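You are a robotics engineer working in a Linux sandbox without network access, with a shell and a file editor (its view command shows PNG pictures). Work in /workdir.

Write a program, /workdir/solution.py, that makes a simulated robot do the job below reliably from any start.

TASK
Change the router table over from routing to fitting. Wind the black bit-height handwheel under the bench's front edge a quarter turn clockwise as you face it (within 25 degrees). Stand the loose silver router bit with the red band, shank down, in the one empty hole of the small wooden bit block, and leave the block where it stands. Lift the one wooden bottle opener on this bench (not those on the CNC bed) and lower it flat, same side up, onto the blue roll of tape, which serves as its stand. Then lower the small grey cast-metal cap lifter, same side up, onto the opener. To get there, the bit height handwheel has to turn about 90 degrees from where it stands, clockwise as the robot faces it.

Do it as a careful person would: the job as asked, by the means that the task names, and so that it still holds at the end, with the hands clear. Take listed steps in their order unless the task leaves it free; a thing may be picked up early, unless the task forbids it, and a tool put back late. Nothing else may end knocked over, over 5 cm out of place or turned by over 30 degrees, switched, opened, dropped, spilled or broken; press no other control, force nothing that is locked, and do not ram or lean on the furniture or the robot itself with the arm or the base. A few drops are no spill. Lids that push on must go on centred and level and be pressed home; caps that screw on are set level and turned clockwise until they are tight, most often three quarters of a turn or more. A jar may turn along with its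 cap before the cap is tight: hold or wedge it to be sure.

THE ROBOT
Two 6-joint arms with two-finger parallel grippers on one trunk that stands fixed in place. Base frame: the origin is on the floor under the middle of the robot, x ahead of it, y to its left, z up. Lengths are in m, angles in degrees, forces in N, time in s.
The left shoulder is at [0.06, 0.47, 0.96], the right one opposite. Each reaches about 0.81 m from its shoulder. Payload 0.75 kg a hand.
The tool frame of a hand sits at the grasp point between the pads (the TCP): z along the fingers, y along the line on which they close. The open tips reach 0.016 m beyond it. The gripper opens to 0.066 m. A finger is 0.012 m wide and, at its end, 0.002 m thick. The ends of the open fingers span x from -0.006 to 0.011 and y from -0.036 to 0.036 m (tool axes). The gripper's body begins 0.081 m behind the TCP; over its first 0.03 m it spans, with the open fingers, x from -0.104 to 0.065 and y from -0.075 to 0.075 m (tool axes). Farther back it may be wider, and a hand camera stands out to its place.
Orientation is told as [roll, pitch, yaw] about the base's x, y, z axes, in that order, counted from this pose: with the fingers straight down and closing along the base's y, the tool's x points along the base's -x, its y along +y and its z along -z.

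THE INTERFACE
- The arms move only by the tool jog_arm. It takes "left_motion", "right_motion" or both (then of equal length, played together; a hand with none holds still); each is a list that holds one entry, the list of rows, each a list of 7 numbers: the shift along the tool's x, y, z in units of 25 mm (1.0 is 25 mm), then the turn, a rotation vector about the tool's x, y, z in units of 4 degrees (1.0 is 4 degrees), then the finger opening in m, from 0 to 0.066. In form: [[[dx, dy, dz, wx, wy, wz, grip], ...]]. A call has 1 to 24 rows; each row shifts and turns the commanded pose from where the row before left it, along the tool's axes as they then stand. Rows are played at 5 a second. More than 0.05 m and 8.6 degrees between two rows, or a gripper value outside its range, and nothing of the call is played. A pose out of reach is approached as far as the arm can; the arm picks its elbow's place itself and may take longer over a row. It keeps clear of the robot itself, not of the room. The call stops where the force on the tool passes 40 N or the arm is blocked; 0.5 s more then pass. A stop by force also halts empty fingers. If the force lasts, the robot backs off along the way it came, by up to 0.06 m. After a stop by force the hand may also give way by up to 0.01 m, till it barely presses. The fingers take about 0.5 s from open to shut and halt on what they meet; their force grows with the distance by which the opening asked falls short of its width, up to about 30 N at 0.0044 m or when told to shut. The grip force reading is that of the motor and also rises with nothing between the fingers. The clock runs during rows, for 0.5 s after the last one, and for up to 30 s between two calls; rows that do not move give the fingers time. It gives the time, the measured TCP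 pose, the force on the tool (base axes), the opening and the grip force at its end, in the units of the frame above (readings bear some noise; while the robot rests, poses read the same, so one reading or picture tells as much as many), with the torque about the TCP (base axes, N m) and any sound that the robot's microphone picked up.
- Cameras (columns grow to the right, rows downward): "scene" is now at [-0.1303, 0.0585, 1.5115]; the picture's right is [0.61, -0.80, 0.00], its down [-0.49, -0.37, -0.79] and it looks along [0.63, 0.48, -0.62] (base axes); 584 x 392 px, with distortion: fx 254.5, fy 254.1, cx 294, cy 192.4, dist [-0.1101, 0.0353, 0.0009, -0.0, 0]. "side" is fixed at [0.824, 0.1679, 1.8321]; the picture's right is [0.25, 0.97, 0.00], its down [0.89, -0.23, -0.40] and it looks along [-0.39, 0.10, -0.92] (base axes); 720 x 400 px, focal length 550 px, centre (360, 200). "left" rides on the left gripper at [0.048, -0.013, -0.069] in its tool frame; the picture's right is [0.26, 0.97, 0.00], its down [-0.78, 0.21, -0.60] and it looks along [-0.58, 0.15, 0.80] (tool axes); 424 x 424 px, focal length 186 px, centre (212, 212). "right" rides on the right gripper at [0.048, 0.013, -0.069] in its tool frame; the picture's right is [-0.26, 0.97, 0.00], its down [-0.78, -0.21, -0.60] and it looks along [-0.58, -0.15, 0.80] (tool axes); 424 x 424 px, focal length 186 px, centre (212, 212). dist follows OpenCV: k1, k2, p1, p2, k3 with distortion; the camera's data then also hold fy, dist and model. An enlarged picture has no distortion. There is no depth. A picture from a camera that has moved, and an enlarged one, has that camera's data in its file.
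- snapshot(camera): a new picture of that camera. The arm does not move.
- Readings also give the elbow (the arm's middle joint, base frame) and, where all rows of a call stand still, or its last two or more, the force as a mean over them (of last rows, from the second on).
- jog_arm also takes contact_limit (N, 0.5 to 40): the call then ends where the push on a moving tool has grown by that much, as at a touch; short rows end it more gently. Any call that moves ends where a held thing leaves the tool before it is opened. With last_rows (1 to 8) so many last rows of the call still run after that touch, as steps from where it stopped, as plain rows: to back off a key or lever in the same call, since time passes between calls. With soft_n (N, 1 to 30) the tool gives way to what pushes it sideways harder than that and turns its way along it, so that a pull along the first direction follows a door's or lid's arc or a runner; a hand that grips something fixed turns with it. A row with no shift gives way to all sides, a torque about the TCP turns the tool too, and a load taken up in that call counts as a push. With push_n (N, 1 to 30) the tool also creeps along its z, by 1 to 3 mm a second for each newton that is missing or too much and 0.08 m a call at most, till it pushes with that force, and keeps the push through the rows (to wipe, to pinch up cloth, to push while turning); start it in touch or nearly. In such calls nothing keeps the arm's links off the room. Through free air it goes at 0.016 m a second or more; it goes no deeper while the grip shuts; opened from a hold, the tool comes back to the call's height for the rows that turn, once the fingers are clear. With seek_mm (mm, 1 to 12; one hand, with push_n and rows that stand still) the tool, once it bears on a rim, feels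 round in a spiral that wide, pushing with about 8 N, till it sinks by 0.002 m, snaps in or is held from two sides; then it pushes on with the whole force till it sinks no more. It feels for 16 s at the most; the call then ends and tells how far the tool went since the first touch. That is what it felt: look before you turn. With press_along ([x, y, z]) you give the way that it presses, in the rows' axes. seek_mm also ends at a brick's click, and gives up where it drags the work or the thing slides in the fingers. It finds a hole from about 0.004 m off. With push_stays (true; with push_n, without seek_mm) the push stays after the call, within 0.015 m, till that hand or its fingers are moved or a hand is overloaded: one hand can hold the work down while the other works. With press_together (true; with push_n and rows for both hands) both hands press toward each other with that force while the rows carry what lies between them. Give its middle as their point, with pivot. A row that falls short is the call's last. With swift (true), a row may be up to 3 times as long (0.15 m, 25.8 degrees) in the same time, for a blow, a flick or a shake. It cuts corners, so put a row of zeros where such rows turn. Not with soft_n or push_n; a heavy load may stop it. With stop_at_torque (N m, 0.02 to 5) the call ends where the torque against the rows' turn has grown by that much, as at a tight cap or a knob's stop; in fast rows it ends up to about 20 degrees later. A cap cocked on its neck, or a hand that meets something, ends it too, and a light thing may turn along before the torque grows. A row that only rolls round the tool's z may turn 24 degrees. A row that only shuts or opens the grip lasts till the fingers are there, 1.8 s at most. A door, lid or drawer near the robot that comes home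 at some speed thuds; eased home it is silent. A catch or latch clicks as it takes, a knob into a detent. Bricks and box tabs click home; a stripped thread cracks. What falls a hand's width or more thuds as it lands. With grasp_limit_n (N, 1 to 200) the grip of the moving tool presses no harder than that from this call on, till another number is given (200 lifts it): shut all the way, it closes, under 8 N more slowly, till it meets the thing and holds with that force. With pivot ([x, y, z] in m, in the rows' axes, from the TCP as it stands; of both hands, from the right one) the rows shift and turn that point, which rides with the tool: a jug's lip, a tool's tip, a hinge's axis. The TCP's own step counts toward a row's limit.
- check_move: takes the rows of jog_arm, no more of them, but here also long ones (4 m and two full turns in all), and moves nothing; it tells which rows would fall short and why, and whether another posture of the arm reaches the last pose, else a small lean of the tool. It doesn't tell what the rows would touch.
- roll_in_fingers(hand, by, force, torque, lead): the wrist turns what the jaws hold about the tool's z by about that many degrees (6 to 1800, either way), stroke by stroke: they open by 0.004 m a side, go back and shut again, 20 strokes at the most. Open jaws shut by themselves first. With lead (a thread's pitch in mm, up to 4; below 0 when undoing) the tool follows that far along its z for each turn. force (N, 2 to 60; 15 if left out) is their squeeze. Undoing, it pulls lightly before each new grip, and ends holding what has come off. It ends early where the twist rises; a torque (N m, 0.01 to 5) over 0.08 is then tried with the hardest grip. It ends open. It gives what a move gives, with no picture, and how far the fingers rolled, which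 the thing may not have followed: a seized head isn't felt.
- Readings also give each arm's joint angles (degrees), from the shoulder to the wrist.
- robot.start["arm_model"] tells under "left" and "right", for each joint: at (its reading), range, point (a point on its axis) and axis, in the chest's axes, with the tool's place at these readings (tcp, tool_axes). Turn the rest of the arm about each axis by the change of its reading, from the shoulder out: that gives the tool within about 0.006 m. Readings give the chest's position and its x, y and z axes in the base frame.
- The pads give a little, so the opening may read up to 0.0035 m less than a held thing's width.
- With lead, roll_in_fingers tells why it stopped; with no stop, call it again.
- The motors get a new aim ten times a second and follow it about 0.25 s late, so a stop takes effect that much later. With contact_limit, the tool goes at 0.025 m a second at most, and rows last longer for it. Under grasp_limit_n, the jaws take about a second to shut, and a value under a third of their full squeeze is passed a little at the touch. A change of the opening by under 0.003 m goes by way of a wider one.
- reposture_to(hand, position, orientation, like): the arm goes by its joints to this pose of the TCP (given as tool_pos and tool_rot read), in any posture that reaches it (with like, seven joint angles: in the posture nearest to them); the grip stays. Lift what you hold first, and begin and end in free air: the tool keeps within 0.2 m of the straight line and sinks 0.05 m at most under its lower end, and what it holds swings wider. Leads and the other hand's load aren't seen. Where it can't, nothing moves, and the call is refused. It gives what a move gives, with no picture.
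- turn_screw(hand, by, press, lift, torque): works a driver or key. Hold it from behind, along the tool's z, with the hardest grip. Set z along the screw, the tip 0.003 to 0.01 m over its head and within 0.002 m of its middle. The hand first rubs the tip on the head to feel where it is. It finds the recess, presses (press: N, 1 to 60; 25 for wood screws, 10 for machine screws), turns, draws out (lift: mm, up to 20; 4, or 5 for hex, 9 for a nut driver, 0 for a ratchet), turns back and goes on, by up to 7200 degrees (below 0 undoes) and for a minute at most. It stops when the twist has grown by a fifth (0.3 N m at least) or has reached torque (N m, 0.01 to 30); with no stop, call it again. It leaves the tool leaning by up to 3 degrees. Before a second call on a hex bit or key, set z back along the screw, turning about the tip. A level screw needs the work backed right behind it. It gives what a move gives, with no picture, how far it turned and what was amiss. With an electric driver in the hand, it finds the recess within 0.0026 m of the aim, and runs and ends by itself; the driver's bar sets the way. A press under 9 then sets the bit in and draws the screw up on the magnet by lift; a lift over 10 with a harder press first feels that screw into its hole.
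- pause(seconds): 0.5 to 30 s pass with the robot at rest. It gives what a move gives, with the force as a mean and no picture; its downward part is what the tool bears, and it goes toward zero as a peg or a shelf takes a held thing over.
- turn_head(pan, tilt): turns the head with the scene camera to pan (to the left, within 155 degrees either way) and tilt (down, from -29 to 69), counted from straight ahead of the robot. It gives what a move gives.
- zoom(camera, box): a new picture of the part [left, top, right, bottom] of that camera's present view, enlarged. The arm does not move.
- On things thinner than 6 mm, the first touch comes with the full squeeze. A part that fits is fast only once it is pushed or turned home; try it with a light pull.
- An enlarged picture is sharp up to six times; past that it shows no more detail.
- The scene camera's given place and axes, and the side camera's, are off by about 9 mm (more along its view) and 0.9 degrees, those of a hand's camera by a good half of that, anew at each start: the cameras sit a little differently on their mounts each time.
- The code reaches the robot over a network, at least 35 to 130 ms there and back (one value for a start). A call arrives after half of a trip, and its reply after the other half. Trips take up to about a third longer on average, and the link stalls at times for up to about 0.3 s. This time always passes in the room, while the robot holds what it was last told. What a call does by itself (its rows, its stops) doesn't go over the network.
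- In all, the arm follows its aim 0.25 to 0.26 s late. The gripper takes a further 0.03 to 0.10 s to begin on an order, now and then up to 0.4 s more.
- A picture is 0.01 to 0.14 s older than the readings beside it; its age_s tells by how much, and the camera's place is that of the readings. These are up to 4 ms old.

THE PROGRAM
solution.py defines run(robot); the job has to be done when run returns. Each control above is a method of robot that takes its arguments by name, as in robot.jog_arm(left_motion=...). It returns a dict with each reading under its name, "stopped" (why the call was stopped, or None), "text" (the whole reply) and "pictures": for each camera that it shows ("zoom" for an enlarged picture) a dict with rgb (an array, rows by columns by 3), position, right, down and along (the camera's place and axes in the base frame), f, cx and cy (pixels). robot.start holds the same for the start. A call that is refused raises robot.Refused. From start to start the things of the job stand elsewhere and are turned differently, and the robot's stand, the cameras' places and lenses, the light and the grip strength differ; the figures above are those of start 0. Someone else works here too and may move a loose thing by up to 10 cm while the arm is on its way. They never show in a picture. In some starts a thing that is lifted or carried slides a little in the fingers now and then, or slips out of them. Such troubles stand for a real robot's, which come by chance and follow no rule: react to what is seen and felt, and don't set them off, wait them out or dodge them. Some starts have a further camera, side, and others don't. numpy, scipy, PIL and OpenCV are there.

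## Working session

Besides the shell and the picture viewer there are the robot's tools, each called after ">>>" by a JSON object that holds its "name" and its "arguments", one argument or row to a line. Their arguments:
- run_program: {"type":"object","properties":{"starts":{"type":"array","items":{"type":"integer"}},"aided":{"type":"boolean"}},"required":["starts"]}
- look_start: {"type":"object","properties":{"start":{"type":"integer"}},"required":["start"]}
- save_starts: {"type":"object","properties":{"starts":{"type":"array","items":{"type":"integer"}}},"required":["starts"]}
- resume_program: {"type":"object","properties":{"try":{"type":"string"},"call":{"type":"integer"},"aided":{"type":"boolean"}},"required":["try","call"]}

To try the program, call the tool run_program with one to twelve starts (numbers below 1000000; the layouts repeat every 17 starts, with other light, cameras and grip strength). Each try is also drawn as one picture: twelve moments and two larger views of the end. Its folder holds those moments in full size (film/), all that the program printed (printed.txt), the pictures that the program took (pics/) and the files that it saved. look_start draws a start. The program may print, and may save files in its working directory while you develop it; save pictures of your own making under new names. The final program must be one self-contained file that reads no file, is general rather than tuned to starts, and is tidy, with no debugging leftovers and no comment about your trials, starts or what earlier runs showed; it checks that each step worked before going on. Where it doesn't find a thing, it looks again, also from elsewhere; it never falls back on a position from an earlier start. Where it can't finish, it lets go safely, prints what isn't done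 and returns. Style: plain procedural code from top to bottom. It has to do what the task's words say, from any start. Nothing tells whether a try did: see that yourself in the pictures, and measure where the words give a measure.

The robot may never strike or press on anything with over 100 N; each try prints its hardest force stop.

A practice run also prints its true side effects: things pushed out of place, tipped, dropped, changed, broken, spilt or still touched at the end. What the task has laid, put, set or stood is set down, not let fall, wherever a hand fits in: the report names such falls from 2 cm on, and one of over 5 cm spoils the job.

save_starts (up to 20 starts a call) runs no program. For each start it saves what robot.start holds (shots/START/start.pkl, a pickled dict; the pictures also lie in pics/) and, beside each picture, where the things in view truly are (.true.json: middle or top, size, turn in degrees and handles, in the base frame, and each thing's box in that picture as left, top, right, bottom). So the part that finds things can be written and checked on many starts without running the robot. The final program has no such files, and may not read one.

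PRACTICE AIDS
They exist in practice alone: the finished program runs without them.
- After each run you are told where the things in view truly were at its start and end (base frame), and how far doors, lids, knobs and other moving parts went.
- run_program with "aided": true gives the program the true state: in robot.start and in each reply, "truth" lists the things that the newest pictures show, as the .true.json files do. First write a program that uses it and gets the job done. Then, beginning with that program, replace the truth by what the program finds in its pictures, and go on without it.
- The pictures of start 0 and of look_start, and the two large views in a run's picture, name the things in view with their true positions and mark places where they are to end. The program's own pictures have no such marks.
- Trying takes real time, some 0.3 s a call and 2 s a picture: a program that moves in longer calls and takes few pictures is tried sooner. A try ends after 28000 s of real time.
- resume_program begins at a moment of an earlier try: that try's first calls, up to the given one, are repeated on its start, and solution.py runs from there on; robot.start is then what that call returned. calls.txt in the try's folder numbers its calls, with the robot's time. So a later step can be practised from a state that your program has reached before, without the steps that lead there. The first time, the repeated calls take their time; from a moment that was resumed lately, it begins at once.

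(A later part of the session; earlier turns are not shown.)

```bash
cd /workdir; cat src/c_vision.py src/d_world.py src/e_things.py
```

```text
# ---------------------------------------------------------------- pictures

def as_view(picture):
    """A picture without distortion, in linear light, with its camera's stated pose."""
    rgb, centre = picture["rgb"], np.array([picture["cx"], picture["cy"]]) - 0.5
    if picture.get("dist") is not None:
        lens = np.array([[picture["f"], 0, centre[0]], [0, picture["fy"], centre[1]], [0, 0, 1]])
        ideal = np.array([[picture["f"], 0, centre[0]], [0, picture["f"], centre[1]], [0, 0, 1]])
        rgb = cv2.undistort(rgb, lens, np.array(picture["dist"]), None, ideal)
    pose = rigid(picture["position"], rotation_of(np.column_stack([picture[key] for key in ("right", "down", "along")])))
    return dict(light=(rgb.astype(np.float32) / 255) ** 2.2, f=picture["f"], centre=centre, pose=pose,
                shown=np.pad(np.ones(np.subtract(rgb.shape[:2], 6), np.float32), 3), screens=[])


def project(view, points, pose=None):
    pose = view["pose"] if pose is None else pose
    seen = (np.asarray(points) - pose[:3, 3]) @ pose[:3, :3]
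    return view["centre"] + view["f"] * seen[..., :2] / np.maximum(seen[..., 2:], 1e-3)


def sample(image, pixels):
    grid = np.clip(pixels, -1e4, 1e4).reshape(len(pixels), -1, 2).astype(np.float32)
    return cv2.remap(image, grid, None, cv2.INTER_LINEAR).reshape(pixels.shape[:-1] + image.shape[2:])


def screened(view, screens):
    """The view with the parts out of use that lie behind any of the screens, each a cloud of points."""
    shown = view["shown"].copy()
    for points in screens:
        outline = cv2.convexHull(np.clip(project(view, points), -30000, 30000).astype(np.int32))
        cv2.fillConvexPoly(shown, outline, 0)
        cv2.polylines(shown, [outline], True, 0, 7)
    return {**view, "shown": shown, "screens": view["screens"] + screens}


def zoom(view, point, span):
    """An enlarged view, about span metres high at the point, from the camera whose whole view is given."""
    size = np.array(view["shown"].shape[::-1])
    share = np.clip(span * view["f"] / carried(inv(view["pose"]), point)[2] / size[1], 1 / 6, 1)
    corner = np.clip(project(view, point) - size * share / 2, 0, size * (1 - share))
    box = np.r_[corner, corner + size * share].astype(int).tolist()
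    picture = view["robot"].zoom(camera=view["camera"], box=box)["pictures"]["zoom"]
    return screened({**view, **as_view(picture), "pose": view["pose"]}, view["screens"])


def snapshot(robot, camera):
    return dict(as_view(robot.snapshot(camera=camera)["pictures"][camera]), robot=robot, camera=camera)


def from_above(view, low, high, height, cell):
    """The view laid onto a level plane, as a map with rows along x and columns along y, and what it covers."""
    xs, ys = np.meshgrid(np.arange(low[0], high[0], cell), np.arange(low[1], high[1], cell), indexing="ij")
    pixels = project(view, np.dstack([xs, ys, np.full_like(xs, height)]))
    return sample(view["light"], pixels), sample(view["shown"], pixels) > 0.99


# ---------------------------------------------------------------- fitting models to edges

# An edge is a row of seven numbers: a point, a point a little farther along it, and its kind.
# Seen along the edge, its left side is the darker or the lighter one, or either; or it is a dark line.
DARKER, LIGHTER, EITHER, DARK_LINE = range(4)


def edges_along(corners, kind, spacing):
    rows = []
    for start, end in zip(np.array(corners[:-1], float), np.array(corners[1:], float)):
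        count = max(1, round(norm(end - start) / spacing))
        points = start + np.outer((np.arange(count) + 0.5) / count, end - start)
        rows.append(np.c_[points, points + 1e-4 * (end - start) / norm(end - start), np.full(count, kind)])
    return np.vstack(rows)


def edges_moved(pose, edges):
    return np.c_[carried(pose, edges[:, :3]), carried(pose, edges[:, 3:6]), edges[:, 6]]


def edge_strengths(view, camera, edges, reach):
    """How strongly each edge shows at offsets of up to reach pixels across it."""
    start = project(view, edges[:, :3], camera)
    along = project(view, edges[:, 3:6], camera) - start
    along /= norm(along, axis=1, keepdims=True) + 1e-12
    across = along[:, ::-1] * [1, -1]
    offsets = np.arange(-reach - 6, reach + 6.25, 0.5)
    pixels = start[:, None] + offsets[:, None] * across[:, None]
    profile = sum(sample(view["light"], pixels + k * along[:, None]) for k in (-1.5, 0, 1.5)) / 3
    slopes = gaussian_filter1d(profile, 1.6, axis=1, order=1) / (profile.mean((1, 2), keepdims=True) + 0.01)
    slope = slopes.mean(2)
    falls, rises = np.maximum(-slope, 0), np.maximum(slope, 0)
    dips = np.sqrt(np.max([np.roll(falls, k, 1) * np.roll(rises, -k, 1) for k in range(2, 10)], 0))
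    strength = np.choose(edges[:, 6:].astype(int), [falls, rises, np.sqrt(slope ** 2 + 4 * slopes.var(2)), dips])
    shown = maximum_filter1d(1 - sample(view["shown"], pixels), 7, axis=1) < 0.01
    return across, offsets[12:-12], np.where(shown, strength, np.nan)[:, 12:-12]


def edge_slopes(model, state, spread, across):
    """How many pixels each edge moves across itself for a step along each column of spread."""
    def places(values):
        return np.vstack([project(view, edges[:, :3], camera) for view, camera, edges in model(values)])
    now = places(state)
    return np.array([((places(state + 1e-3 * step) - now) * across).sum(1) * 1e3 for step in spread.T]).T


def search(model, guess, spread, reach):
    """The state near the guess that puts most edges on edges of the pictures, found by trying many."""
    found = [edge_strengths(*part, reach) for part in model(guess)]
    strength = np.nan_to_num(np.vstack([part[2] for part in found]))
    useful = strength.max(1) > 0.04
    if useful.sum() < 10:
        return guess
    slopes = edge_slopes(model, guess, spread, np.vstack([part[0] for part in found]))[useful]
    strength = np.minimum(strength[useful] / 0.08, 1) ** 2
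    random = np.random.default_rng(0)
    trials = random.normal(size=(4000, spread.shape[1]))
    for blur in (6, 4, 2.5, 1.5, 1):
        blurred = gaussian_filter1d(maximum_filter1d(strength, int(2 * blur) + 1, axis=1), blur, axis=1)
        blurred[:, [0, -1]] = 0
        columns = np.clip(np.rint(2 * (trials @ slopes.T + reach)), 0, 4 * reach).astype(int)
        scores = blurred[np.arange(len(slopes)), columns].sum(1) - 0.5 * (trials ** 2).sum(1)
        best = trials[np.argsort(-scores)[:60]]
        scatter = min(0.5, blur / np.sqrt((slopes ** 2).sum(1).mean()))
        trials = np.vstack([best, random.normal(np.repeat(best, 30, 0), scatter)])
    return guess + spread @ best[0]


def fit(model, guess, spread, start=None, reaches=(6, 4, 3, 2, 2)):
    """Pulls a model onto the nearest edges. model(state) lists (view, camera pose, edges) for each view.

    Gives the state, the share of the edges in sight that were met, and the covariance."""
    state = np.array(guess if start is None else start, float)
    for reach in reaches:
        found = [edge_strengths(*part, reach) for part in model(state)]
        offsets, strength = found[0][1][1:-1], np.vstack([part[2] for part in found])
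        before, here, after = strength[:, :-2], strength[:, 1:-1], strength[:, 2:]
        peaks = (here >= before) & (here > after) & (here > 0.02)
        merit = np.where(peaks, np.sqrt(here) * np.exp(-1.1 * (offsets / reach) ** 2), 0)
        exact = offsets + 0.25 * (before - after) / np.minimum(before - 2 * here + after, -1e-9)
        met = peaks.any(1)
        misses = np.where(met, exact[np.arange(len(met)), merit.argmax(1)], 0)
        slopes = edge_slopes(model, state, spread, np.vstack([part[0] for part in found])) * met[:, None]
        step = np.zeros(spread.shape[1])
        for scale in (reach / 2, reach / 3, reach / 4, reach / 4):
            weights = 2 / (1 + ((misses - slopes @ step) / scale) ** 2)
            stiffness = slopes.T @ (slopes * weights[:, None]) + np.eye(len(step))
            step = np.linalg.solve(stiffness, slopes.T @ (weights * misses) - np.linalg.pinv(spread) @ (state - guess))
        state = state + spread @ step
    in_sight = np.isfinite(strength[:, 2 * reach]).sum()
    quality = (met & (abs(misses - slopes @ step) < 1)).sum() / max(in_sight, 0.25 * len(met))
    return state, quality, spread @ inv(stiffness) @ spread.T


# ---------------------------------------------------------------- the router table

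# The bench frame has its origin where the router's bit comes through the top, x away from the front edge.
BENCH_HEIGHT = 0.83
FRONT_EDGE = -0.415
TOP_FRONT, TOP_SIDE = -0.3365, 0.4112
TRACK_FRONT, TRACK_BACK = -0.154, -0.1243
PLATE_FRONT, PLATE_SIDE = -0.1121, 0.1486
TABLE_EDGES = np.vstack([edges_along([(*start, 0), (*end, 0)], kind, 0.009) for start, end, kind in [
    ((TOP_FRONT, -0.4), (TOP_FRONT, 0.4), DARK_LINE),
    ((-0.33, TOP_SIDE), (-0.16, TOP_SIDE), DARK_LINE), ((-0.12, TOP_SIDE), (0.1, TOP_SIDE), DARK_LINE),
    ((-0.33, -TOP_SIDE), (-0.16, -TOP_SIDE), DARK_LINE), ((-0.12, -TOP_SIDE), (0.1, -TOP_SIDE), DARK_LINE),
    ((TRACK_FRONT, 0.7), (TRACK_FRONT, -0.7), DARKER), ((TRACK_BACK, -0.7), (TRACK_BACK, 0.7), DARKER),
    ((PLATE_FRONT, 0.13), (PLATE_FRONT, -0.13), DARKER),
    ((-0.09, -PLATE_SIDE), (0.09, -PLATE_SIDE), DARKER), ((0.09, PLATE_SIDE), (-0.09, PLATE_SIDE), DARKER),
    ((FRONT_EDGE, -0.7), (FRONT_EDGE, 0.7), DARKER)]])


def spot_table(view):
    """A rough pose of the bench frame, from the pattern of white top, black parts and wood, and its score."""
    cell, low = 0.008, np.array([0.0, -1.5])
    light, covered = from_above(view, low, (1.5, 1.5), BENCH_HEIGHT, cell)
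    logs = np.log(light + 0.01)
    features = np.dstack([logs.mean(2), 2 * (logs[..., 0] - logs[..., 2])])
    features[~covered] = features[covered].mean(0) if covered.any() else 0
    grid = np.dstack([*np.meshgrid(np.arange(-0.4, 0.1, cell), np.arange(-0.55, 0.55, cell), indexing="ij")])
    trials = []
    for yaw in range(-18, 19, 2):
        x, y = np.moveaxis(grid @ turn(Z, yaw)[:2, :2], 2, 0)
        pattern = np.where(((x > TOP_FRONT) & (abs(y) < TOP_SIDE))[..., None], (0, 0), (-0.5, 2))
        pattern[(x > TRACK_FRONT) & (x < TRACK_BACK) | (x > PLATE_FRONT) & (abs(y) < PLATE_SIDE)] = (-2.5, 0)
        scores = cv2.matchTemplate(features, pattern.astype(np.float32), cv2.TM_CCOEFF_NORMED)
        scores *= cv2.matchTemplate(np.float32(covered), np.ones_like(x, np.float32), cv2.TM_CCORR) > 0.6 * x.size
        place = low + cell * np.array(np.unravel_index(scores.argmax(), scores.shape)) - grid[0, 0]
        trials.append((scores.max(), rigid((*place, BENCH_HEIGHT)) @ turn(Z, yaw)))
    return max(trials, key=lambda trial: trial[0])


def white_in(view, otherwise):
    """The colour of the table's white top in this view."""
    top = np.mgrid[TOP_FRONT + 0.01:TRACK_FRONT - 0.01:0.01, 0.01 - TOP_SIDE:TOP_SIDE:0.01, 0:1][..., 0]
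    pixels = project(view, np.moveaxis(top, 0, 2))
    colours = sample(view["light"], pixels)[sample(view["shown"], pixels) > 0.99]
    if len(colours) < 300:
        return otherwise
    return np.median(colours[colours[:, 2] >= np.percentile(colours[:, 2], 30)], axis=0) + 0.001


def turn_head_to(robot, camera_place, point):
    way = point - camera_place
    robot.turn_head(pan=float(bearing(way)), tilt=float(min(bearing([norm(way[:2]), -way[2]]), 68)))


def look_from_head(job, point):
    """Turns the head to a point on the bench and finds the camera's true pose from the table's lines."""
    robot, base = job["robot"], job["base"]
    turn_head_to(robot, robot.start["pictures"]["scene"]["position"], carried(inv(base), point))
    view = snapshot(robot, "scene")
    stated, spread = view["pose"], np.diag([0.012] * 3 + [0.015] * 3)
    views = [view]

    def model(change):
        return [(each, nudged(base @ stated, change), TABLE_EDGES) for each in views]
    change, _, _ = fit(model, np.zeros(6), spread, search(model, np.zeros(6), spread, 15))
    view["pose"] = nudged(base @ stated, change)
    views = [zoom(view, (-0.19, y, 0), 0.55) for y in (-0.2, 0.25)]
    change, quality, _ = fit(model, np.zeros(6), spread, change)
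    view["pose"] = nudged(base @ stated, change)
    log("head", quality, change)  #D
    if quality < 0.55:
        return False
    base = turn(Z, bearing((view["pose"] @ inv(stated))[:2, 0]))
    base[:3, 3] = (view["pose"][:3, 3] - carried(base, stated[:3, 3])) * [1, 1, 0] - BENCH_HEIGHT * Z
    view["white"] = white_in(view, np.full(3, 0.6))
    job.update(scene=view, base=base)
    return True


def find_table(job):
    robot = job["robot"]
    pan, tilt = robot.start["head pan, tilt"]
    for pan, tilt in ((pan, tilt), (0, 45), (35, 45), (-35, 45)):
        robot.turn_head(pan=pan, tilt=tilt)
        score, bench = spot_table(snapshot(robot, "scene"))
        job["base"] = inv(bench)
        if score > 0.3 and look_from_head(job, (-0.27, 0.1, 0)):
            for arm in job["arms"]:
                arm["base"] = job["base"]
            return True
    return False


# ---------------------------------------------------------------- calibrating the hands

FINGERTIP = np.array([0.0025, 0, 0.0169])


def finger_corners(opening, depth):
    """The four corners of the finger on the tool's +y side, this far back from its tip."""
    return np.array([(x, opening / 2 + y, FINGERTIP[2] - depth)
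                     for x in (0.0074 + 0.204 * depth, -0.0025 - 0.358 * depth)
                     for y in (0.1005 * depth, 0.0022 + 0.437 * depth)])


def finger_edges(opening):
    """The outline of both fingers as the hand's camera sees it, in the tool frame."""
    tip, near, middle, far = (finger_corners(opening, depth) for depth in (0, 0.001, 0.03, 0.05))
    one = np.vstack([edges_along(corners, DARKER, 0.0012) for corners in (
        (middle[1], near[1]), (tip[0] - 0.001 * X, tip[2] + 0.001 * X), (near[2], far[2]))])
    return np.vstack([one, np.c_[one[:, :6] * [1, -1, 1, 1, -1, 1], np.full(len(one), LIGHTER)]])


def screens_of(arm):
    """The fingers and what they hold, as clouds of points in the tool frame."""
    corners = np.vstack([finger_corners(arm["width"], depth) for depth in (0, 0.07)])
    load = [carried(arm["load"], body_of(arm["holds"]))] if arm["holds"] in ("opener", "lifter") else []
    return [corners, corners * [1, -1, 1]] + load


def look_from_hand(arm):
    """A view of the hand's camera. The table's lines in it sharpen what is known of the arm's errors."""
    take_reading(arm, arm["robot"].pause(seconds=0.5))
    whole = snapshot(arm["robot"], arm["hand"])
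    camera = whole["pose"] = tool_pose(arm) @ arm["mount"]
    view = screened(whole, [carried(tool_pose(arm), points) for points in screens_of(arm)]
                    + [carried(pose, body_of(name)) for name, pose in arm["things"].items() if name != arm["holds"]])
    edges = TABLE_EDGES[carried(inv(camera), TABLE_EDGES[:, :3])[:, 2] > 0.04]
    edges = edges[sample(view["shown"], project(view, edges[:, :3], camera)) > 0] if len(edges) else edges
    spread = np.linalg.cholesky(arm["doubt"] + np.diag(FRESH_DOUBT ** 2))

    def model(errors):
        return [(view, true_pose(arm, arm["joints"], errors) @ arm["mount"], edges)]
    trusted = False
    if len(edges) > 40:
        errors, quality, doubt = fit(model, arm["errors"], spread, search(model, arm["errors"], spread, 40))
        trusted = quality > 0.45
        before = tool_pose(arm)  #D
        if trusted:
            arm.update(errors=errors, doubt=doubt)
        log("  look", arm["hand"], len(edges), quality, (tool_pose(arm) - before)[:3, 3] * 1e3, np.degrees(rotation_of(tool_pose(arm) @ inv(before))))  #D
    if not arm["calibrated"]:
        arm["white"] = white_in(view, arm["white"])
    whole.update(pose=tool_pose(arm) @ arm["mount"], white=arm["white"], trusted=trusted)
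    return screened(whole, [carried(tool_pose(arm), points) for points in screens_of(arm)[:2]])


def find_mount(arm):
    """Finds where the camera sits on the hand from the outline of the fingers against the white top."""
    robot, hand, nominal = arm["robot"], arm["hand"], CAMERA_MOUNT[arm["hand"]]
    shots = []
    for opening, span in ((OPEN, 0.11), (0.02, 0.09)):
        if arm["grip"] != opening:
            set_grip(arm, opening)
        whole = dict(as_view(robot.start["pictures"][hand]), robot=robot, camera=hand, pose=nominal)
        shots.append((zoom(whole, (0, 0, 0), span), finger_edges(arm["width"])))

    def model(change):
        return [(view, nudged(nominal, change), edges) for view, edges in shots]
    for view, edges in shots: keep("mount", view, edges=edges)  #D
    spread, change, best = np.diag([0.005] * 3 + [0.008] * 3), np.zeros(6), 0.6
    for reach in (90, 50):
        change, quality, _ = fit(model, np.zeros(6), spread, search(model, change, spread, reach), (15, 10, 6, 4, 2, 2))
        log("  mounting", hand, quality, change)  #D
        if quality > best:
            best, arm["mount"] = quality, nudged(nominal, change)
    log("mount", hand, best)  #D
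    return best > 0.6


def hover_pose(arm, point, yaw=0):
    """A pose high over the point, with the fingers leaning as the reach asks."""
    way = point - shoulder_of(arm)
    lean = np.clip(200 * (norm(way[:2]) - 0.56), -10, 20)
    return overhead(arm, rigid(point) @ turn(Z, bearing(way)) @ turn(Y, -lean) @ turn(Z, yaw) @ FINGERS_DOWN)


def calibrate(arm):
    """Learns the camera's mount and the arm's errors over the white top; tells whether that worked."""
    if arm["calibrated"]:
        return True
    mounted, looks = False, 0
    for x, y, yaw in ((-0.23, 0.24, 0), (-0.28, 0.12, 45), (-0.2, 0.18, -30), (-0.25, 0.3, 20), (-0.3, 0.05, 0)):
        travel(arm, hover_pose(arm, np.array([x, np.clip(shoulder_of(arm)[1], -y, y), 0]), yaw * SIDE[arm["hand"]]))
        mounted = mounted or find_mount(arm)
        looks += mounted and look_from_hand(arm)["trusted"]
        if looks == 2:
            arm["calibrated"] = True
            break
    return arm["calibrated"]


# ---------------------------------------------------------------- the things

def rectangle(x_low, x_high, y_low, y_high):
    return np.array([(x_low, y_low), (x_high, y_low), (x_high, y_high), (x_low, y_high)])


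def circle(x, y, radius, count=24):
    angles = np.linspace(0, 2 * np.pi, count, endpoint=False)
    return np.c_[x + radius * np.cos(angles), y + radius * np.sin(angles)]


def level(outline, height):
    return np.c_[outline, np.full(len(outline), height)]


# A thing's frame has its origin on the ground under its middle. Outlines run counterclockwise.
SHANK_RADIUS, CHAMFER, BAND_RADIUS, BAND_LOW, BAND_HIGH = 0.0032, 0.0007, 0.0033, 0.034, 0.039
BIT_AXIS = rigid((-0.032, 0, 0.0032)) @ turn(Y, 88)  # from the shank's tip toward the head
BLOCK_HEIGHT, HOLE_DEPTH, HOLE_RADIUS = 0.03, 0.022, 0.004
HOLE = np.array([0.036, 0, BLOCK_HEIGHT])
TAPE_HEIGHT, OPENER_HEIGHT = 0.025, 0.019
OPENER_SIDE = np.array([(-1397, 87), (-1382, 229), (-1325, 325), (-1223, 339), (-1159, 312), (-1023, 227), (-905, 231),
                        (-521, 271), (-362, 382), (54, 559), (418, 676), (770, 722), (1109, 681), (1284, 580),
                        (1372, 379), (1400, 102)]) / 1e4
OPENER_OUTLINE = np.vstack([OPENER_SIDE * [1, -1], OPENER_SIDE[::-1]])
LIFTER_PLATE = np.array([(0, 335), (-300, 158), (-342, -148), (-245, -330), (245, -330), (342, -148), (300, 158)]) / 1e4
LIFTER_HOOD = rectangle(-0.0202, 0.0202, 0.0008, 0.0185)
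# Each thing as upright prisms: outline, foot and top.
SOLIDS = {"tape": [(circle(0, 0, 0.056, 48), 0, TAPE_HEIGHT)],
          "opener": [(OPENER_OUTLINE, 0, OPENER_HEIGHT)],
          "block": [(rectangle(-0.055, 0.055, -0.022, 0.022), 0, BLOCK_HEIGHT),
                    (rectangle(-0.04, 0.016, -0.006, 0.006), BLOCK_HEIGHT, 0.074)],
          "lifter": [(LIFTER_PLATE, 0, 0.0035), (LIFTER_HOOD, 0.0035, 0.022)],
          "bit": [(rectangle(-0.032, 0.032, -0.005, 0.005), 0, 0.01)]}
SEATED_BIT = level(circle(*HOLE[:2], 0.006), 0.074)
# The bench and what stands on it for good, as outline and top: the fence, the sander, the tins and blocks.
FIXTURES = [(rectangle(FRONT_EDGE, 0.5, -1, 1), -0.007), (rectangle(0.07, 0.5, -1, 1), 0.12),
            (rectangle(-0.09, 0.5, -1, -0.43), 0.15), (rectangle(-0.16, 0.5, 0.74, 1), 0.06)]
PLATFORM = level(rectangle(-0.4, 0.185, -0.6, 0.6), BENCH_HEIGHT + 0.003)


def prism_points(outline, foot, top, spacing=0.012):
    ring = edges_along(level([*outline, outline[0]], 0), EITHER, spacing)[:, :2]
    return np.vstack([level(np.vstack([outline, ring]), height)
                      for height in np.linspace(foot, top, 2 + int((top - foot) / 0.03))])


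def body_of(name):
    return np.vstack([prism_points(*solid) for solid in SOLIDS[name]])
```

```bash
cd /workdir; cat src/f_find.py
```

```text
# ---------------------------------------------------------------- finding the things

BAND = carried(BIT_AXIS, Z * (BAND_LOW + BAND_HIGH) / 2)
# Lightness, red over green and green over blue, as logarithms against the white top: mean and scatter.
COLOURS = {"tape": ((-1.4, -0.6, -1.05), (1.2, 0.35, 0.4)), "opener": ((-0.1, 0.2, 0.25), (0.55, 0.12, 0.13)),
           "block": ((-0.25, 0.24, 0.32), (0.6, 0.12, 0.13)), "lifter": ((-2.3, 0.09, 0.08), (1.1, 0.2, 0.2))}
# Where that colour shows, and the height at which the thing's outline is first picked out.
PATCHES = {"tape": (np.vstack([circle(0, 0, 0.054), circle(0, 0, 0.044)[::-1]]), TAPE_HEIGHT),
           "opener": (OPENER_OUTLINE * [0.93, 0.8], 0.01), "lifter": (LIFTER_PLATE * 0.85, 0.002),
           "block": (rectangle(-0.05, 0.05, -0.018, 0.018), BLOCK_HEIGHT)}


def colour_features(light, white):
    logs = np.log(light / white + 0.01)
    return np.stack([logs.mean(-1), logs[..., 0] - logs[..., 1], logs[..., 1] - logs[..., 2]], -1).astype(np.float32)


def likeness(name, light, white):
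    """How much each pixel looks like the thing, from 0 to 1. Pale wood may be burnt out by the sun."""
    mean, scatter = COLOURS[name]
    alike = np.exp(-0.5 * (((colour_features(light, white) - mean) / scatter) ** 2).sum(-1))
    return np.maximum(alike, 0.4 * (light[..., 0] > 0.95) * (name in ("opener", "block"))).astype(np.float32)


def redness(light, white):
    return np.clip(colour_features(light, white) @ np.float32([0, 2.5, -2.5]) - 0.5, 0, 1)


def ring_edges(outline, height, kind, spacing):
    return edges_along(level([*outline, outline[0]], height), kind, spacing)


def prism_edges(outline, foot, top, eye, spacing, rounding=0):
    """The edges of an upright prism as they show from the eye."""
    ring = ring_edges(outline, top, EITHER, spacing)
    outward, sight = np.cross(ring[:, 3:6] - ring[:, :3], Z) / 1e-4, eye - ring[:, :3]
    slant = np.arctan2((sight * outward).sum(1), sight[:, 2])[:, None]
    drop = rounding * (1 - abs(np.sin(slant)))
    shift = np.where(slant > 0, foot - top + drop, -drop) * Z - rounding * (1 - np.cos(slant)) * outward
    outer = ring + np.c_[shift, shift, np.zeros(len(ring))]
    return outer if rounding else np.vstack([outer, ring[slant[:, 0] > 0]])


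def rod_edges(radius, low, high, eye, spacing):
    """The two sides of a rod along z as they show from the eye."""
    side = radius * np.cross(Z, eye) / norm(eye[:2])
    return np.vstack([edges_along([way * side + low * Z, way * side + high * Z], EITHER, spacing) for way in (1, -1)])


def rim_edges(radius, height, toward, spacing):
    """The third of a circle about z that faces a given way."""
    corners = turn(Z, bearing(toward) + np.linspace(-60, 60, 7)) @ (radius, 0, height, 1)
    return edges_along(corners[:, :3], EITHER, spacing)


def edges_of(name, eye, spacing):
    """The edges of a thing, in its own frame, as they show from the eye."""
    if name == "bit":
        eye = carried(inv(BIT_AXIS), eye)
        rims = (SHANK_RADIUS, CHAMFER), (BAND_RADIUS, BAND_LOW), (BAND_RADIUS, BAND_HIGH)
        return edges_moved(BIT_AXIS, np.vstack([rod_edges(SHANK_RADIUS, CHAMFER, BAND_LOW, eye, spacing),
                                                rod_edges(BAND_RADIUS, BAND_LOW, BAND_HIGH, eye, spacing),
                                                *[rim_edges(*rim, eye, spacing / 3) for rim in rims]]))
    parts = [prism_edges(*SOLIDS[name][0], eye, spacing, {"opener": 0.0058, "lifter": 0.0005}.get(name, 0))]
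    if name == "tape":
        parts.append(ring_edges(circle(0, 0, 0.041, 48), TAPE_HEIGHT, EITHER, spacing))
    if name == "opener":
        parts.append(ring_edges(circle(-0.1177, 0, 0.0071), OPENER_HEIGHT, EITHER, spacing))
    if name == "block":
        parts.append(ring_edges(circle(*HOLE[:2], HOLE_RADIUS), BLOCK_HEIGHT, DARKER, spacing))
    if name == "lifter":
        hood, foot, top = SOLIDS[name][1]
        plate = np.vstack(parts + [ring_edges(circle(x, -0.021, 0.0025, 8), foot, EITHER, spacing) for x in (-0.02, 0.02)])
        rays = plate[:, :3] + np.linspace(0, top - foot, 6)[:, None, None] * (eye - plate[:, :3]) / eye[2]
        hidden = ((rays[..., :2] > hood[0]) & (rays[..., :2] < hood[2])).all(2).any(0)
        parts = [plate[~hidden], ring_edges(hood, top, EITHER, spacing)]
    return np.vstack(parts)


def streakiness(view, axis):
    """How well the picture along this axis shows streaks that run the length of a shiny shank and end at its tip."""
    eye, along = carried(inv(axis), view["pose"][:3, 3]), np.arange(-0.006, BAND_LOW - 0.0015, 0.001)
    strip = np.linspace(-1, 1, 17)[:, None] * SHANK_RADIUS * np.cross(Z, eye) / norm(eye[:2]) + along[:, None, None] * Z
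    pixels = project(view, carried(axis, strip))
    shown = maximum_filter1d(1 - sample(view["shown"], pixels).min(1), 5) < 0.01
    shank, beyond = shown & (along > 0.0015), shown & (along < -0.0015)
    if shank.sum() < 10:
        return 0
    logs = np.log(sample(view["light"], pixels).mean(2) + 0.02)
    slopes = gaussian_filter1d(gaussian_filter1d(logs, 1, axis=1, order=1), 0.7, axis=0)
    usual = slopes[shank].mean(0)
    alike = 2 * (slopes * usual).mean(1) / ((slopes ** 2 + usual ** 2).mean(1) + 4e-4)
    return np.sort(alike[shank])[:shank.sum() // 3].mean() - 0.5 * max(0, min(alike[beyond], default=0))


def refine_bit(view, guess, degrees):
    """The lying bit's pose near the guess, from its red band and the streaks on its shank, and a score up to 1."""
    cell, band = 0.0004, carried(guess, BAND)
    low = band[:2] - 0.014
    light, covered = from_above(view, low, 2 * band[:2] - low, band[2], cell)
    red = redness(cv2.GaussianBlur(light, (0, 0), 0.7), view["white"]) * covered
    count, _, stats, middles = cv2.connectedComponentsWithStats(np.uint8(red > 0.5))
    largest = 1 + np.argmax(stats[1:, cv2.CC_STAT_AREA]) if count > 1 else 0
    if not 1.5e-5 < stats[largest, cv2.CC_STAT_AREA] * cell ** 2 < 1e-4:
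        return 0, guess
    spot = np.r_[low + cell * middles[largest, ::-1], band[2]]
    sight = view["pose"][:3, 3] - spot

    def pose_at(yaw):
        along, across, up = carried(turn(Z, -yaw), sight)
        bulge = np.pi / 4 * SHANK_RADIUS * along / np.hypot(across, up)
        return rigid(spot) @ turn(Z, yaw) @ rigid(bulge * X - BAND)
    yaws = bearing(guess[:2, 0]) + np.arange(-3 * degrees, 3 * degrees, 0.5)
    scores = [streakiness(view, pose_at(yaw) @ BIT_AXIS) for yaw in yaws]
    log("  refine bit", max(scores), stats[largest, cv2.CC_STAT_AREA] * cell ** 2 * 1e6, (pose_at(yaws[np.argmax(scores)]) - guess)[:2, 3] * 1e3, yaws[np.argmax(scores)], max([0] + [s for s, y in zip(scores, yaws) if abs(wrapped(y - yaws[np.argmax(scores)])) > 20]))  #D
    return max(scores), pose_at(yaws[np.argmax(scores)])


def colour_share(view, name, pose):
    """How well the thing's colour shows where it should, from 0 to 1."""
    if name == "bit":
        points, test = BAND + level(circle(0, 0, 0.0005), 0), redness
    else:
        points, test = ring_edges(*PATCHES[name], EITHER, 0.002)[:, :3], functools.partial(likeness, name)
    pixels = project(view, carried(pose, points[:, None]))
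    shown = sample(view["shown"], pixels)
    return min(1, (test(sample(view["light"], pixels), view["white"]) * shown).sum() / (shown.sum() + 0.1) / 0.3)


def match(view, name, guess, spread):
    """A score up to 1 for how well the thing's edges and colour are seen near the guess, and its pose there."""
    eye = carried(inv(guess), view["pose"][:3, 3])
    pixel = norm(eye) / view["f"]
    edges = edges_of(name, eye, 5 * pixel)

    def model(change):
        return [(view, view["pose"], edges_moved(nudged(guess, change), edges))]
    start = search(model, np.zeros(6), spread, int(np.clip(4 * abs(spread[:3]).max() / pixel, 8, 80)))
    change, quality, _ = fit(model, np.zeros(6), spread, start, (4, 3, 2, 2))
    pose = nudged(guess, change)
    log("  match", name, round(quality, 2), round(float(colour_share(view, name, pose)), 2), change[:3] * 1e3, np.degrees(change[3:]))  #D
    return quality * colour_share(view, name, pose), pose


def refine(view, name, guess, degrees):
    """The score and pose of a thing that lies within some millimetres and degrees of the guess."""
    if name == "bit":
        return refine_bit(view, guess, degrees)
    if is_tilted(guess):
        return match(view, name, guess, np.diag([0.012, 0.012, 0.001, 0.05, 0.05, np.radians(degrees)]))
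    return match(view, name, guess, np.diag([0.003, 0.003, 0, 0, 0, np.radians(degrees)])[:, [0, 1, 5]])


def hole_darkness(view, block):
    """How much darker the place of the empty hole is than the wood round it, from 0 to 1."""
    inside, around = (np.median(sample(view["light"], project(view, carried(block, ring))[:, None]))
                      for ring in HOLE + np.array([level(circle(0, 0, radius), 0) for radius in (0.002, 0.009)]))
    return np.clip(np.log((around + 0.01) / (inside + 0.01)) / 2, 0, 1)


def mosaic(views, low, high, height, cell):
    light, covered = from_above(views[0], low, high, height, cell)
    for view in views[1:]:
        more, also = from_above(view, low, high, height, cell)
        light[also], covered = more[also], covered | also
    return cv2.GaussianBlur(light, (0, 0), 0.7), covered


def peaks_of(scores, low, cell, least, apart):
    """Poses at the few highest peaks of a map of scores, best first."""
    poses = []
    while scores.max() > least and len(poses) < 7:
        row, column = np.unravel_index(scores.argmax(), scores.shape)
        poses.append(rigid((*(low + cell * np.array([row, column])), 0)))
        log("  peak", scores.max(), poses[-1][:2, 3])  #D
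        cv2.circle(scores, (int(column), int(row)), int(apart / cell), 0, -1)
    return poses


def red_spots(views, low, high):
    """Poses of the bit that put its band on the small red spots in the views, best first."""
    cell = 0.001
    light, covered = mosaic(views, low, high, BAND[2], cell)
    red = redness(light, views[0]["white"]) * covered
    return peaks_of(cv2.blur(red, (5, 5)) - 3 * cv2.blur(red, (25, 25)), low - BAND[:2], cell, 0.15, 0.02)


def score_maps(views, name, low, high, cell, yaws, edges_at, contrast):
    """For each yaw, a map of how well the thing's colour and the level edges edges_at(yaw) show at each place."""
    patch, height = PATCHES[name]
    light, covered = mosaic(views, low, high, height, cell)
    features = colour_features(light + 0.03, views[0]["white"]) * np.float32([1, 2.5, 2.5])
    slopes = cv2.Sobel(features, -1, 0, 1) + 1j * cv2.Sobel(features, -1, 1, 0)
    ridges = (slopes ** 2).sum(2) / ((abs(slopes) ** 2).sum(2) + contrast ** 2)
    ridges *= cv2.erode(np.float32(covered), np.ones((7, 7)))
    ridges = cv2.GaussianBlur(np.dstack([ridges.real, ridges.imag]).astype(np.float32), (0, 0), 0.7)
    alike = likeness(name, light, views[0]["white"]) * covered
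    edges = [edges_moved(turn(Z, yaw), edges_at(yaw)) for yaw in yaws]
    radius = int(norm(np.vstack(edges)[:, :2], axis=1).max() / cell) + 2
    ridges, alike = (cv2.copyMakeBorder(image, *[radius] * 4, cv2.BORDER_CONSTANT) for image in (ridges, alike))
    maps = []
    for yaw, turned in zip(yaws, edges):
        normals = -((turned[:, 3:5] - turned[:, :2]) @ [1e4, 1e4j]) ** 2 / len(turned)
        pattern = np.zeros((2 * radius + 1, 2 * radius + 1, 2), np.float32)
        cells = np.rint(turned[:, :2] / cell + radius).astype(int)
        np.add.at(pattern, tuple(cells.T), np.c_[normals.real, normals.imag])
        corners = np.rint(carried(turn(Z, yaw), level(patch, 0))[:, 1::-1] / cell + radius).astype(np.int32)
        area = cv2.fillPoly(np.zeros(pattern.shape[:2], np.float32), [corners], 1)
        maps.append(cv2.matchTemplate(ridges, pattern, cv2.TM_CCORR)
                    * np.minimum(cv2.matchTemplate(alike, area / area.sum(), cv2.TM_CCORR) / 0.5, 1))
    return np.array(maps)


def ranked_poses(maps, low, cell, yaws, least):
    """The best pose on each of the maps, best first, without the poor ones and those like a better one."""
    scores, poses = maps.max((1, 2)), []
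    for k in np.argsort(-scores):
        place = low + cell * np.array(np.unravel_index(maps[k].argmax(), maps[k].shape))
        pose = rigid((*place, 0)) @ turn(Z, yaws[k])
        if scores[k] > max(least, 0.7 * scores.max()) and all(distance(pose, other) > 0.1 for other in poses):
            poses.append(pose)
            log("  candidate", round(float(scores[k]), 3), pose[:2, 3], round(bearing(pose[:2, 0])))  #D
    return poses[:7]


def candidates(views, name):
    """Poses all over the bench at which the thing's outline and colour are most alike to the views, best first."""
    low, high, cell = np.array([FRONT_EDGE - 0.06, -0.5]), (0.06, 0.8), 0.0025
    if name == "bit":
        return red_spots(views, low, high)
    yaws = np.linspace(0, 360, {"tape": 1, "lifter": 30}.get(name, 72), endpoint=False)
    outline = ring_edges(SOLIDS[name][0][0], 0, EITHER, cell)
    maps = score_maps(views, name, low, high, cell, yaws, lambda yaw: outline, 0.9)
    if name == "lifter":
        return peaks_of(maps.max(0), low, cell, max(0.1, 0.5 * maps.max()), 0.03)
    return ranked_poses(maps, low, cell, yaws, 0.1)


def lifter_candidates(close, place):
    """The lifter's outline is nearly round; its hood and holes in a close view tell which way it is turned."""
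    low, cell, yaws = place[:2] - 0.07, 0.001, np.arange(0, 360, 5)

    def edges_at(yaw):
        eye = carried(turn(Z, -yaw), close["pose"][:3, 3] - place)
        edges = edges_of("lifter", eye, 2 * cell)
        parallax = (edges[:, :3] - eye) * (edges[:, 2:3] - PATCHES["lifter"][1]) / (eye[2] - edges[:, 2:3])
        return edges + np.c_[parallax, parallax, np.zeros(len(edges))]
    maps = score_maps([close], "lifter", low, low + 0.14, cell, yaws, edges_at, 0.25)
    return ranked_poses(maps, low, cell, yaws, 0.42)


SPAN = {"bit": 0.1, "block": 0.15, "lifter": 0.22, "opener": 0.32, "tape": 0.15}
SURE = {"bit": 0.7, "block": 0.55, "lifter": 0.55, "opener": 0.55, "tape": 0.55}


def confirm(job, view, name):
    """Looks closely at where the thing should be and notes its exact pose; tells whether it is there."""
    if name not in job["things"]:
        return False
    guess = job["things"][name]
    close = zoom(view, guess[:3, 3], SPAN[name])
    keep("confirm " + name, close, guess=guess)  #D
    score, pose = refine(close, name, guess, 3)
    if score > SURE[name]:
        job["things"][name] = pose
    return score > SURE[name]


def settled(job, name, pose):
    """The pose in which the thing comes to rest at this place: flat, or propped on the things that lie there."""
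    ground = obstacles(job, [other for other, place in job["things"].items() if other == name or place[2, 3] > 0.035])
    points = np.vstack(ring_edges(SOLIDS[name][0][0], 0, EITHER, 0.005)[:, :3] * np.linspace(0, 0.97, 12)[:, None, None])
    beside, above = gaps(ground, carried(levelled(pose), points))
    plane = linprog(OPENER_BALANCE * (name == "opener") + Z, -points - Z, (above * (beside == 0)).min(0), bounds=(-1, 1)).x
    return levelled(pose) @ rigid(plane[2] * Z, np.cross(plane, Z))


def resting_poses(job, view, name, guess):
    """The guess, and the poses on or against other things that would look much the same; the level ones first."""
    sight, poses = view["pose"][:3, 3] - guess[:3, 3], [guess]
    for height in () if name in ("tape", "block") else (0.01, TAPE_HEIGHT, TAPE_HEIGHT + OPENER_HEIGHT):
        for _ in range(2):
            pose = settled(job, name, rigid(sight * height / sight[2]) @ guess)
            height = pose[2, 3]
        if all(distance(pose, other) > 0.005 for other in poses):
            poses.insert(0, pose)
    return sorted(poses, key=is_tilted)


def seek(job, view, views, name):
    """Searches the views for the thing all over the bench; tells whether it was found."""
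    best, close, place = SURE[name], None, None
    for rough in candidates(views, name):
        if close is None or norm(rough[:3, 3] - place) > 0.03:
            close, place = zoom(view, rough[:3, 3], SPAN[name]), rough[:3, 3]
            keep("seek " + name, close, guess=rough)  #D
        for guess in lifter_candidates(close, rough[:3, 3]) if name == "lifter" else [rough]:
            for resting in resting_poses(job, view, name, guess):
                score, pose = refine(close, name, resting, 60 if name == "bit" else 5)
                score *= hole_darkness(close, pose) if name == "block" else 1
                if score > best:
                    best, job["things"][name] = score + 0.03, pose
    return best > SURE[name]


def outlooks(job):
    """Whole views with enlargements to search in: from the head, and then from the hands high over the bench."""
    for places in ([(-0.25, -0.05), (-0.25, 0.4)], [(-0.15, -0.35), (-0.15, 0.15), (-0.15, 0.6), (-0.3, 0.15)]):
        yield job["scene"], [zoom(job["scene"], (x, y, 0), 0.42) for x, y in places]
    for arm in job["arms"]:
        for aside in (-0.1, 0.3):
            place = np.array([-0.3, shoulder_of(arm)[1] + SIDE[arm["hand"]] * aside, 0.25])
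            if reach_over(job, arm, hover_pose(arm, place, 120 * SIDE[arm["hand"]])):
                view = look_from_hand(arm)
                yield view, [view]


def look_around(job, needed):
    """Brings the things' poses up to date, searching for those that have moved; tells whether the needed ones are seen."""
    missing = [name for name in SOLIDS if name in (*needed, *job["things"]) and not confirm(job, job["scene"], name)]
    if missing and any([park(arm) for arm in job["arms"]]):
        missing = [name for name in missing if not confirm(job, job["scene"], name)]
    for view, views in outlooks(job) if missing else ():
        for each in views: keep("wide", each)  #D
        missing = [name for name in missing if not seek(job, view, views, name)]
        if not set(missing) & set(needed):
            break
    log("things", {k: (*v[:3, 3].round(4).tolist(), round(bearing(v[:2, 0]))) for k, v in job["things"].items()}, "missing", missing)  #D
    return not set(missing) & set(needed)
```

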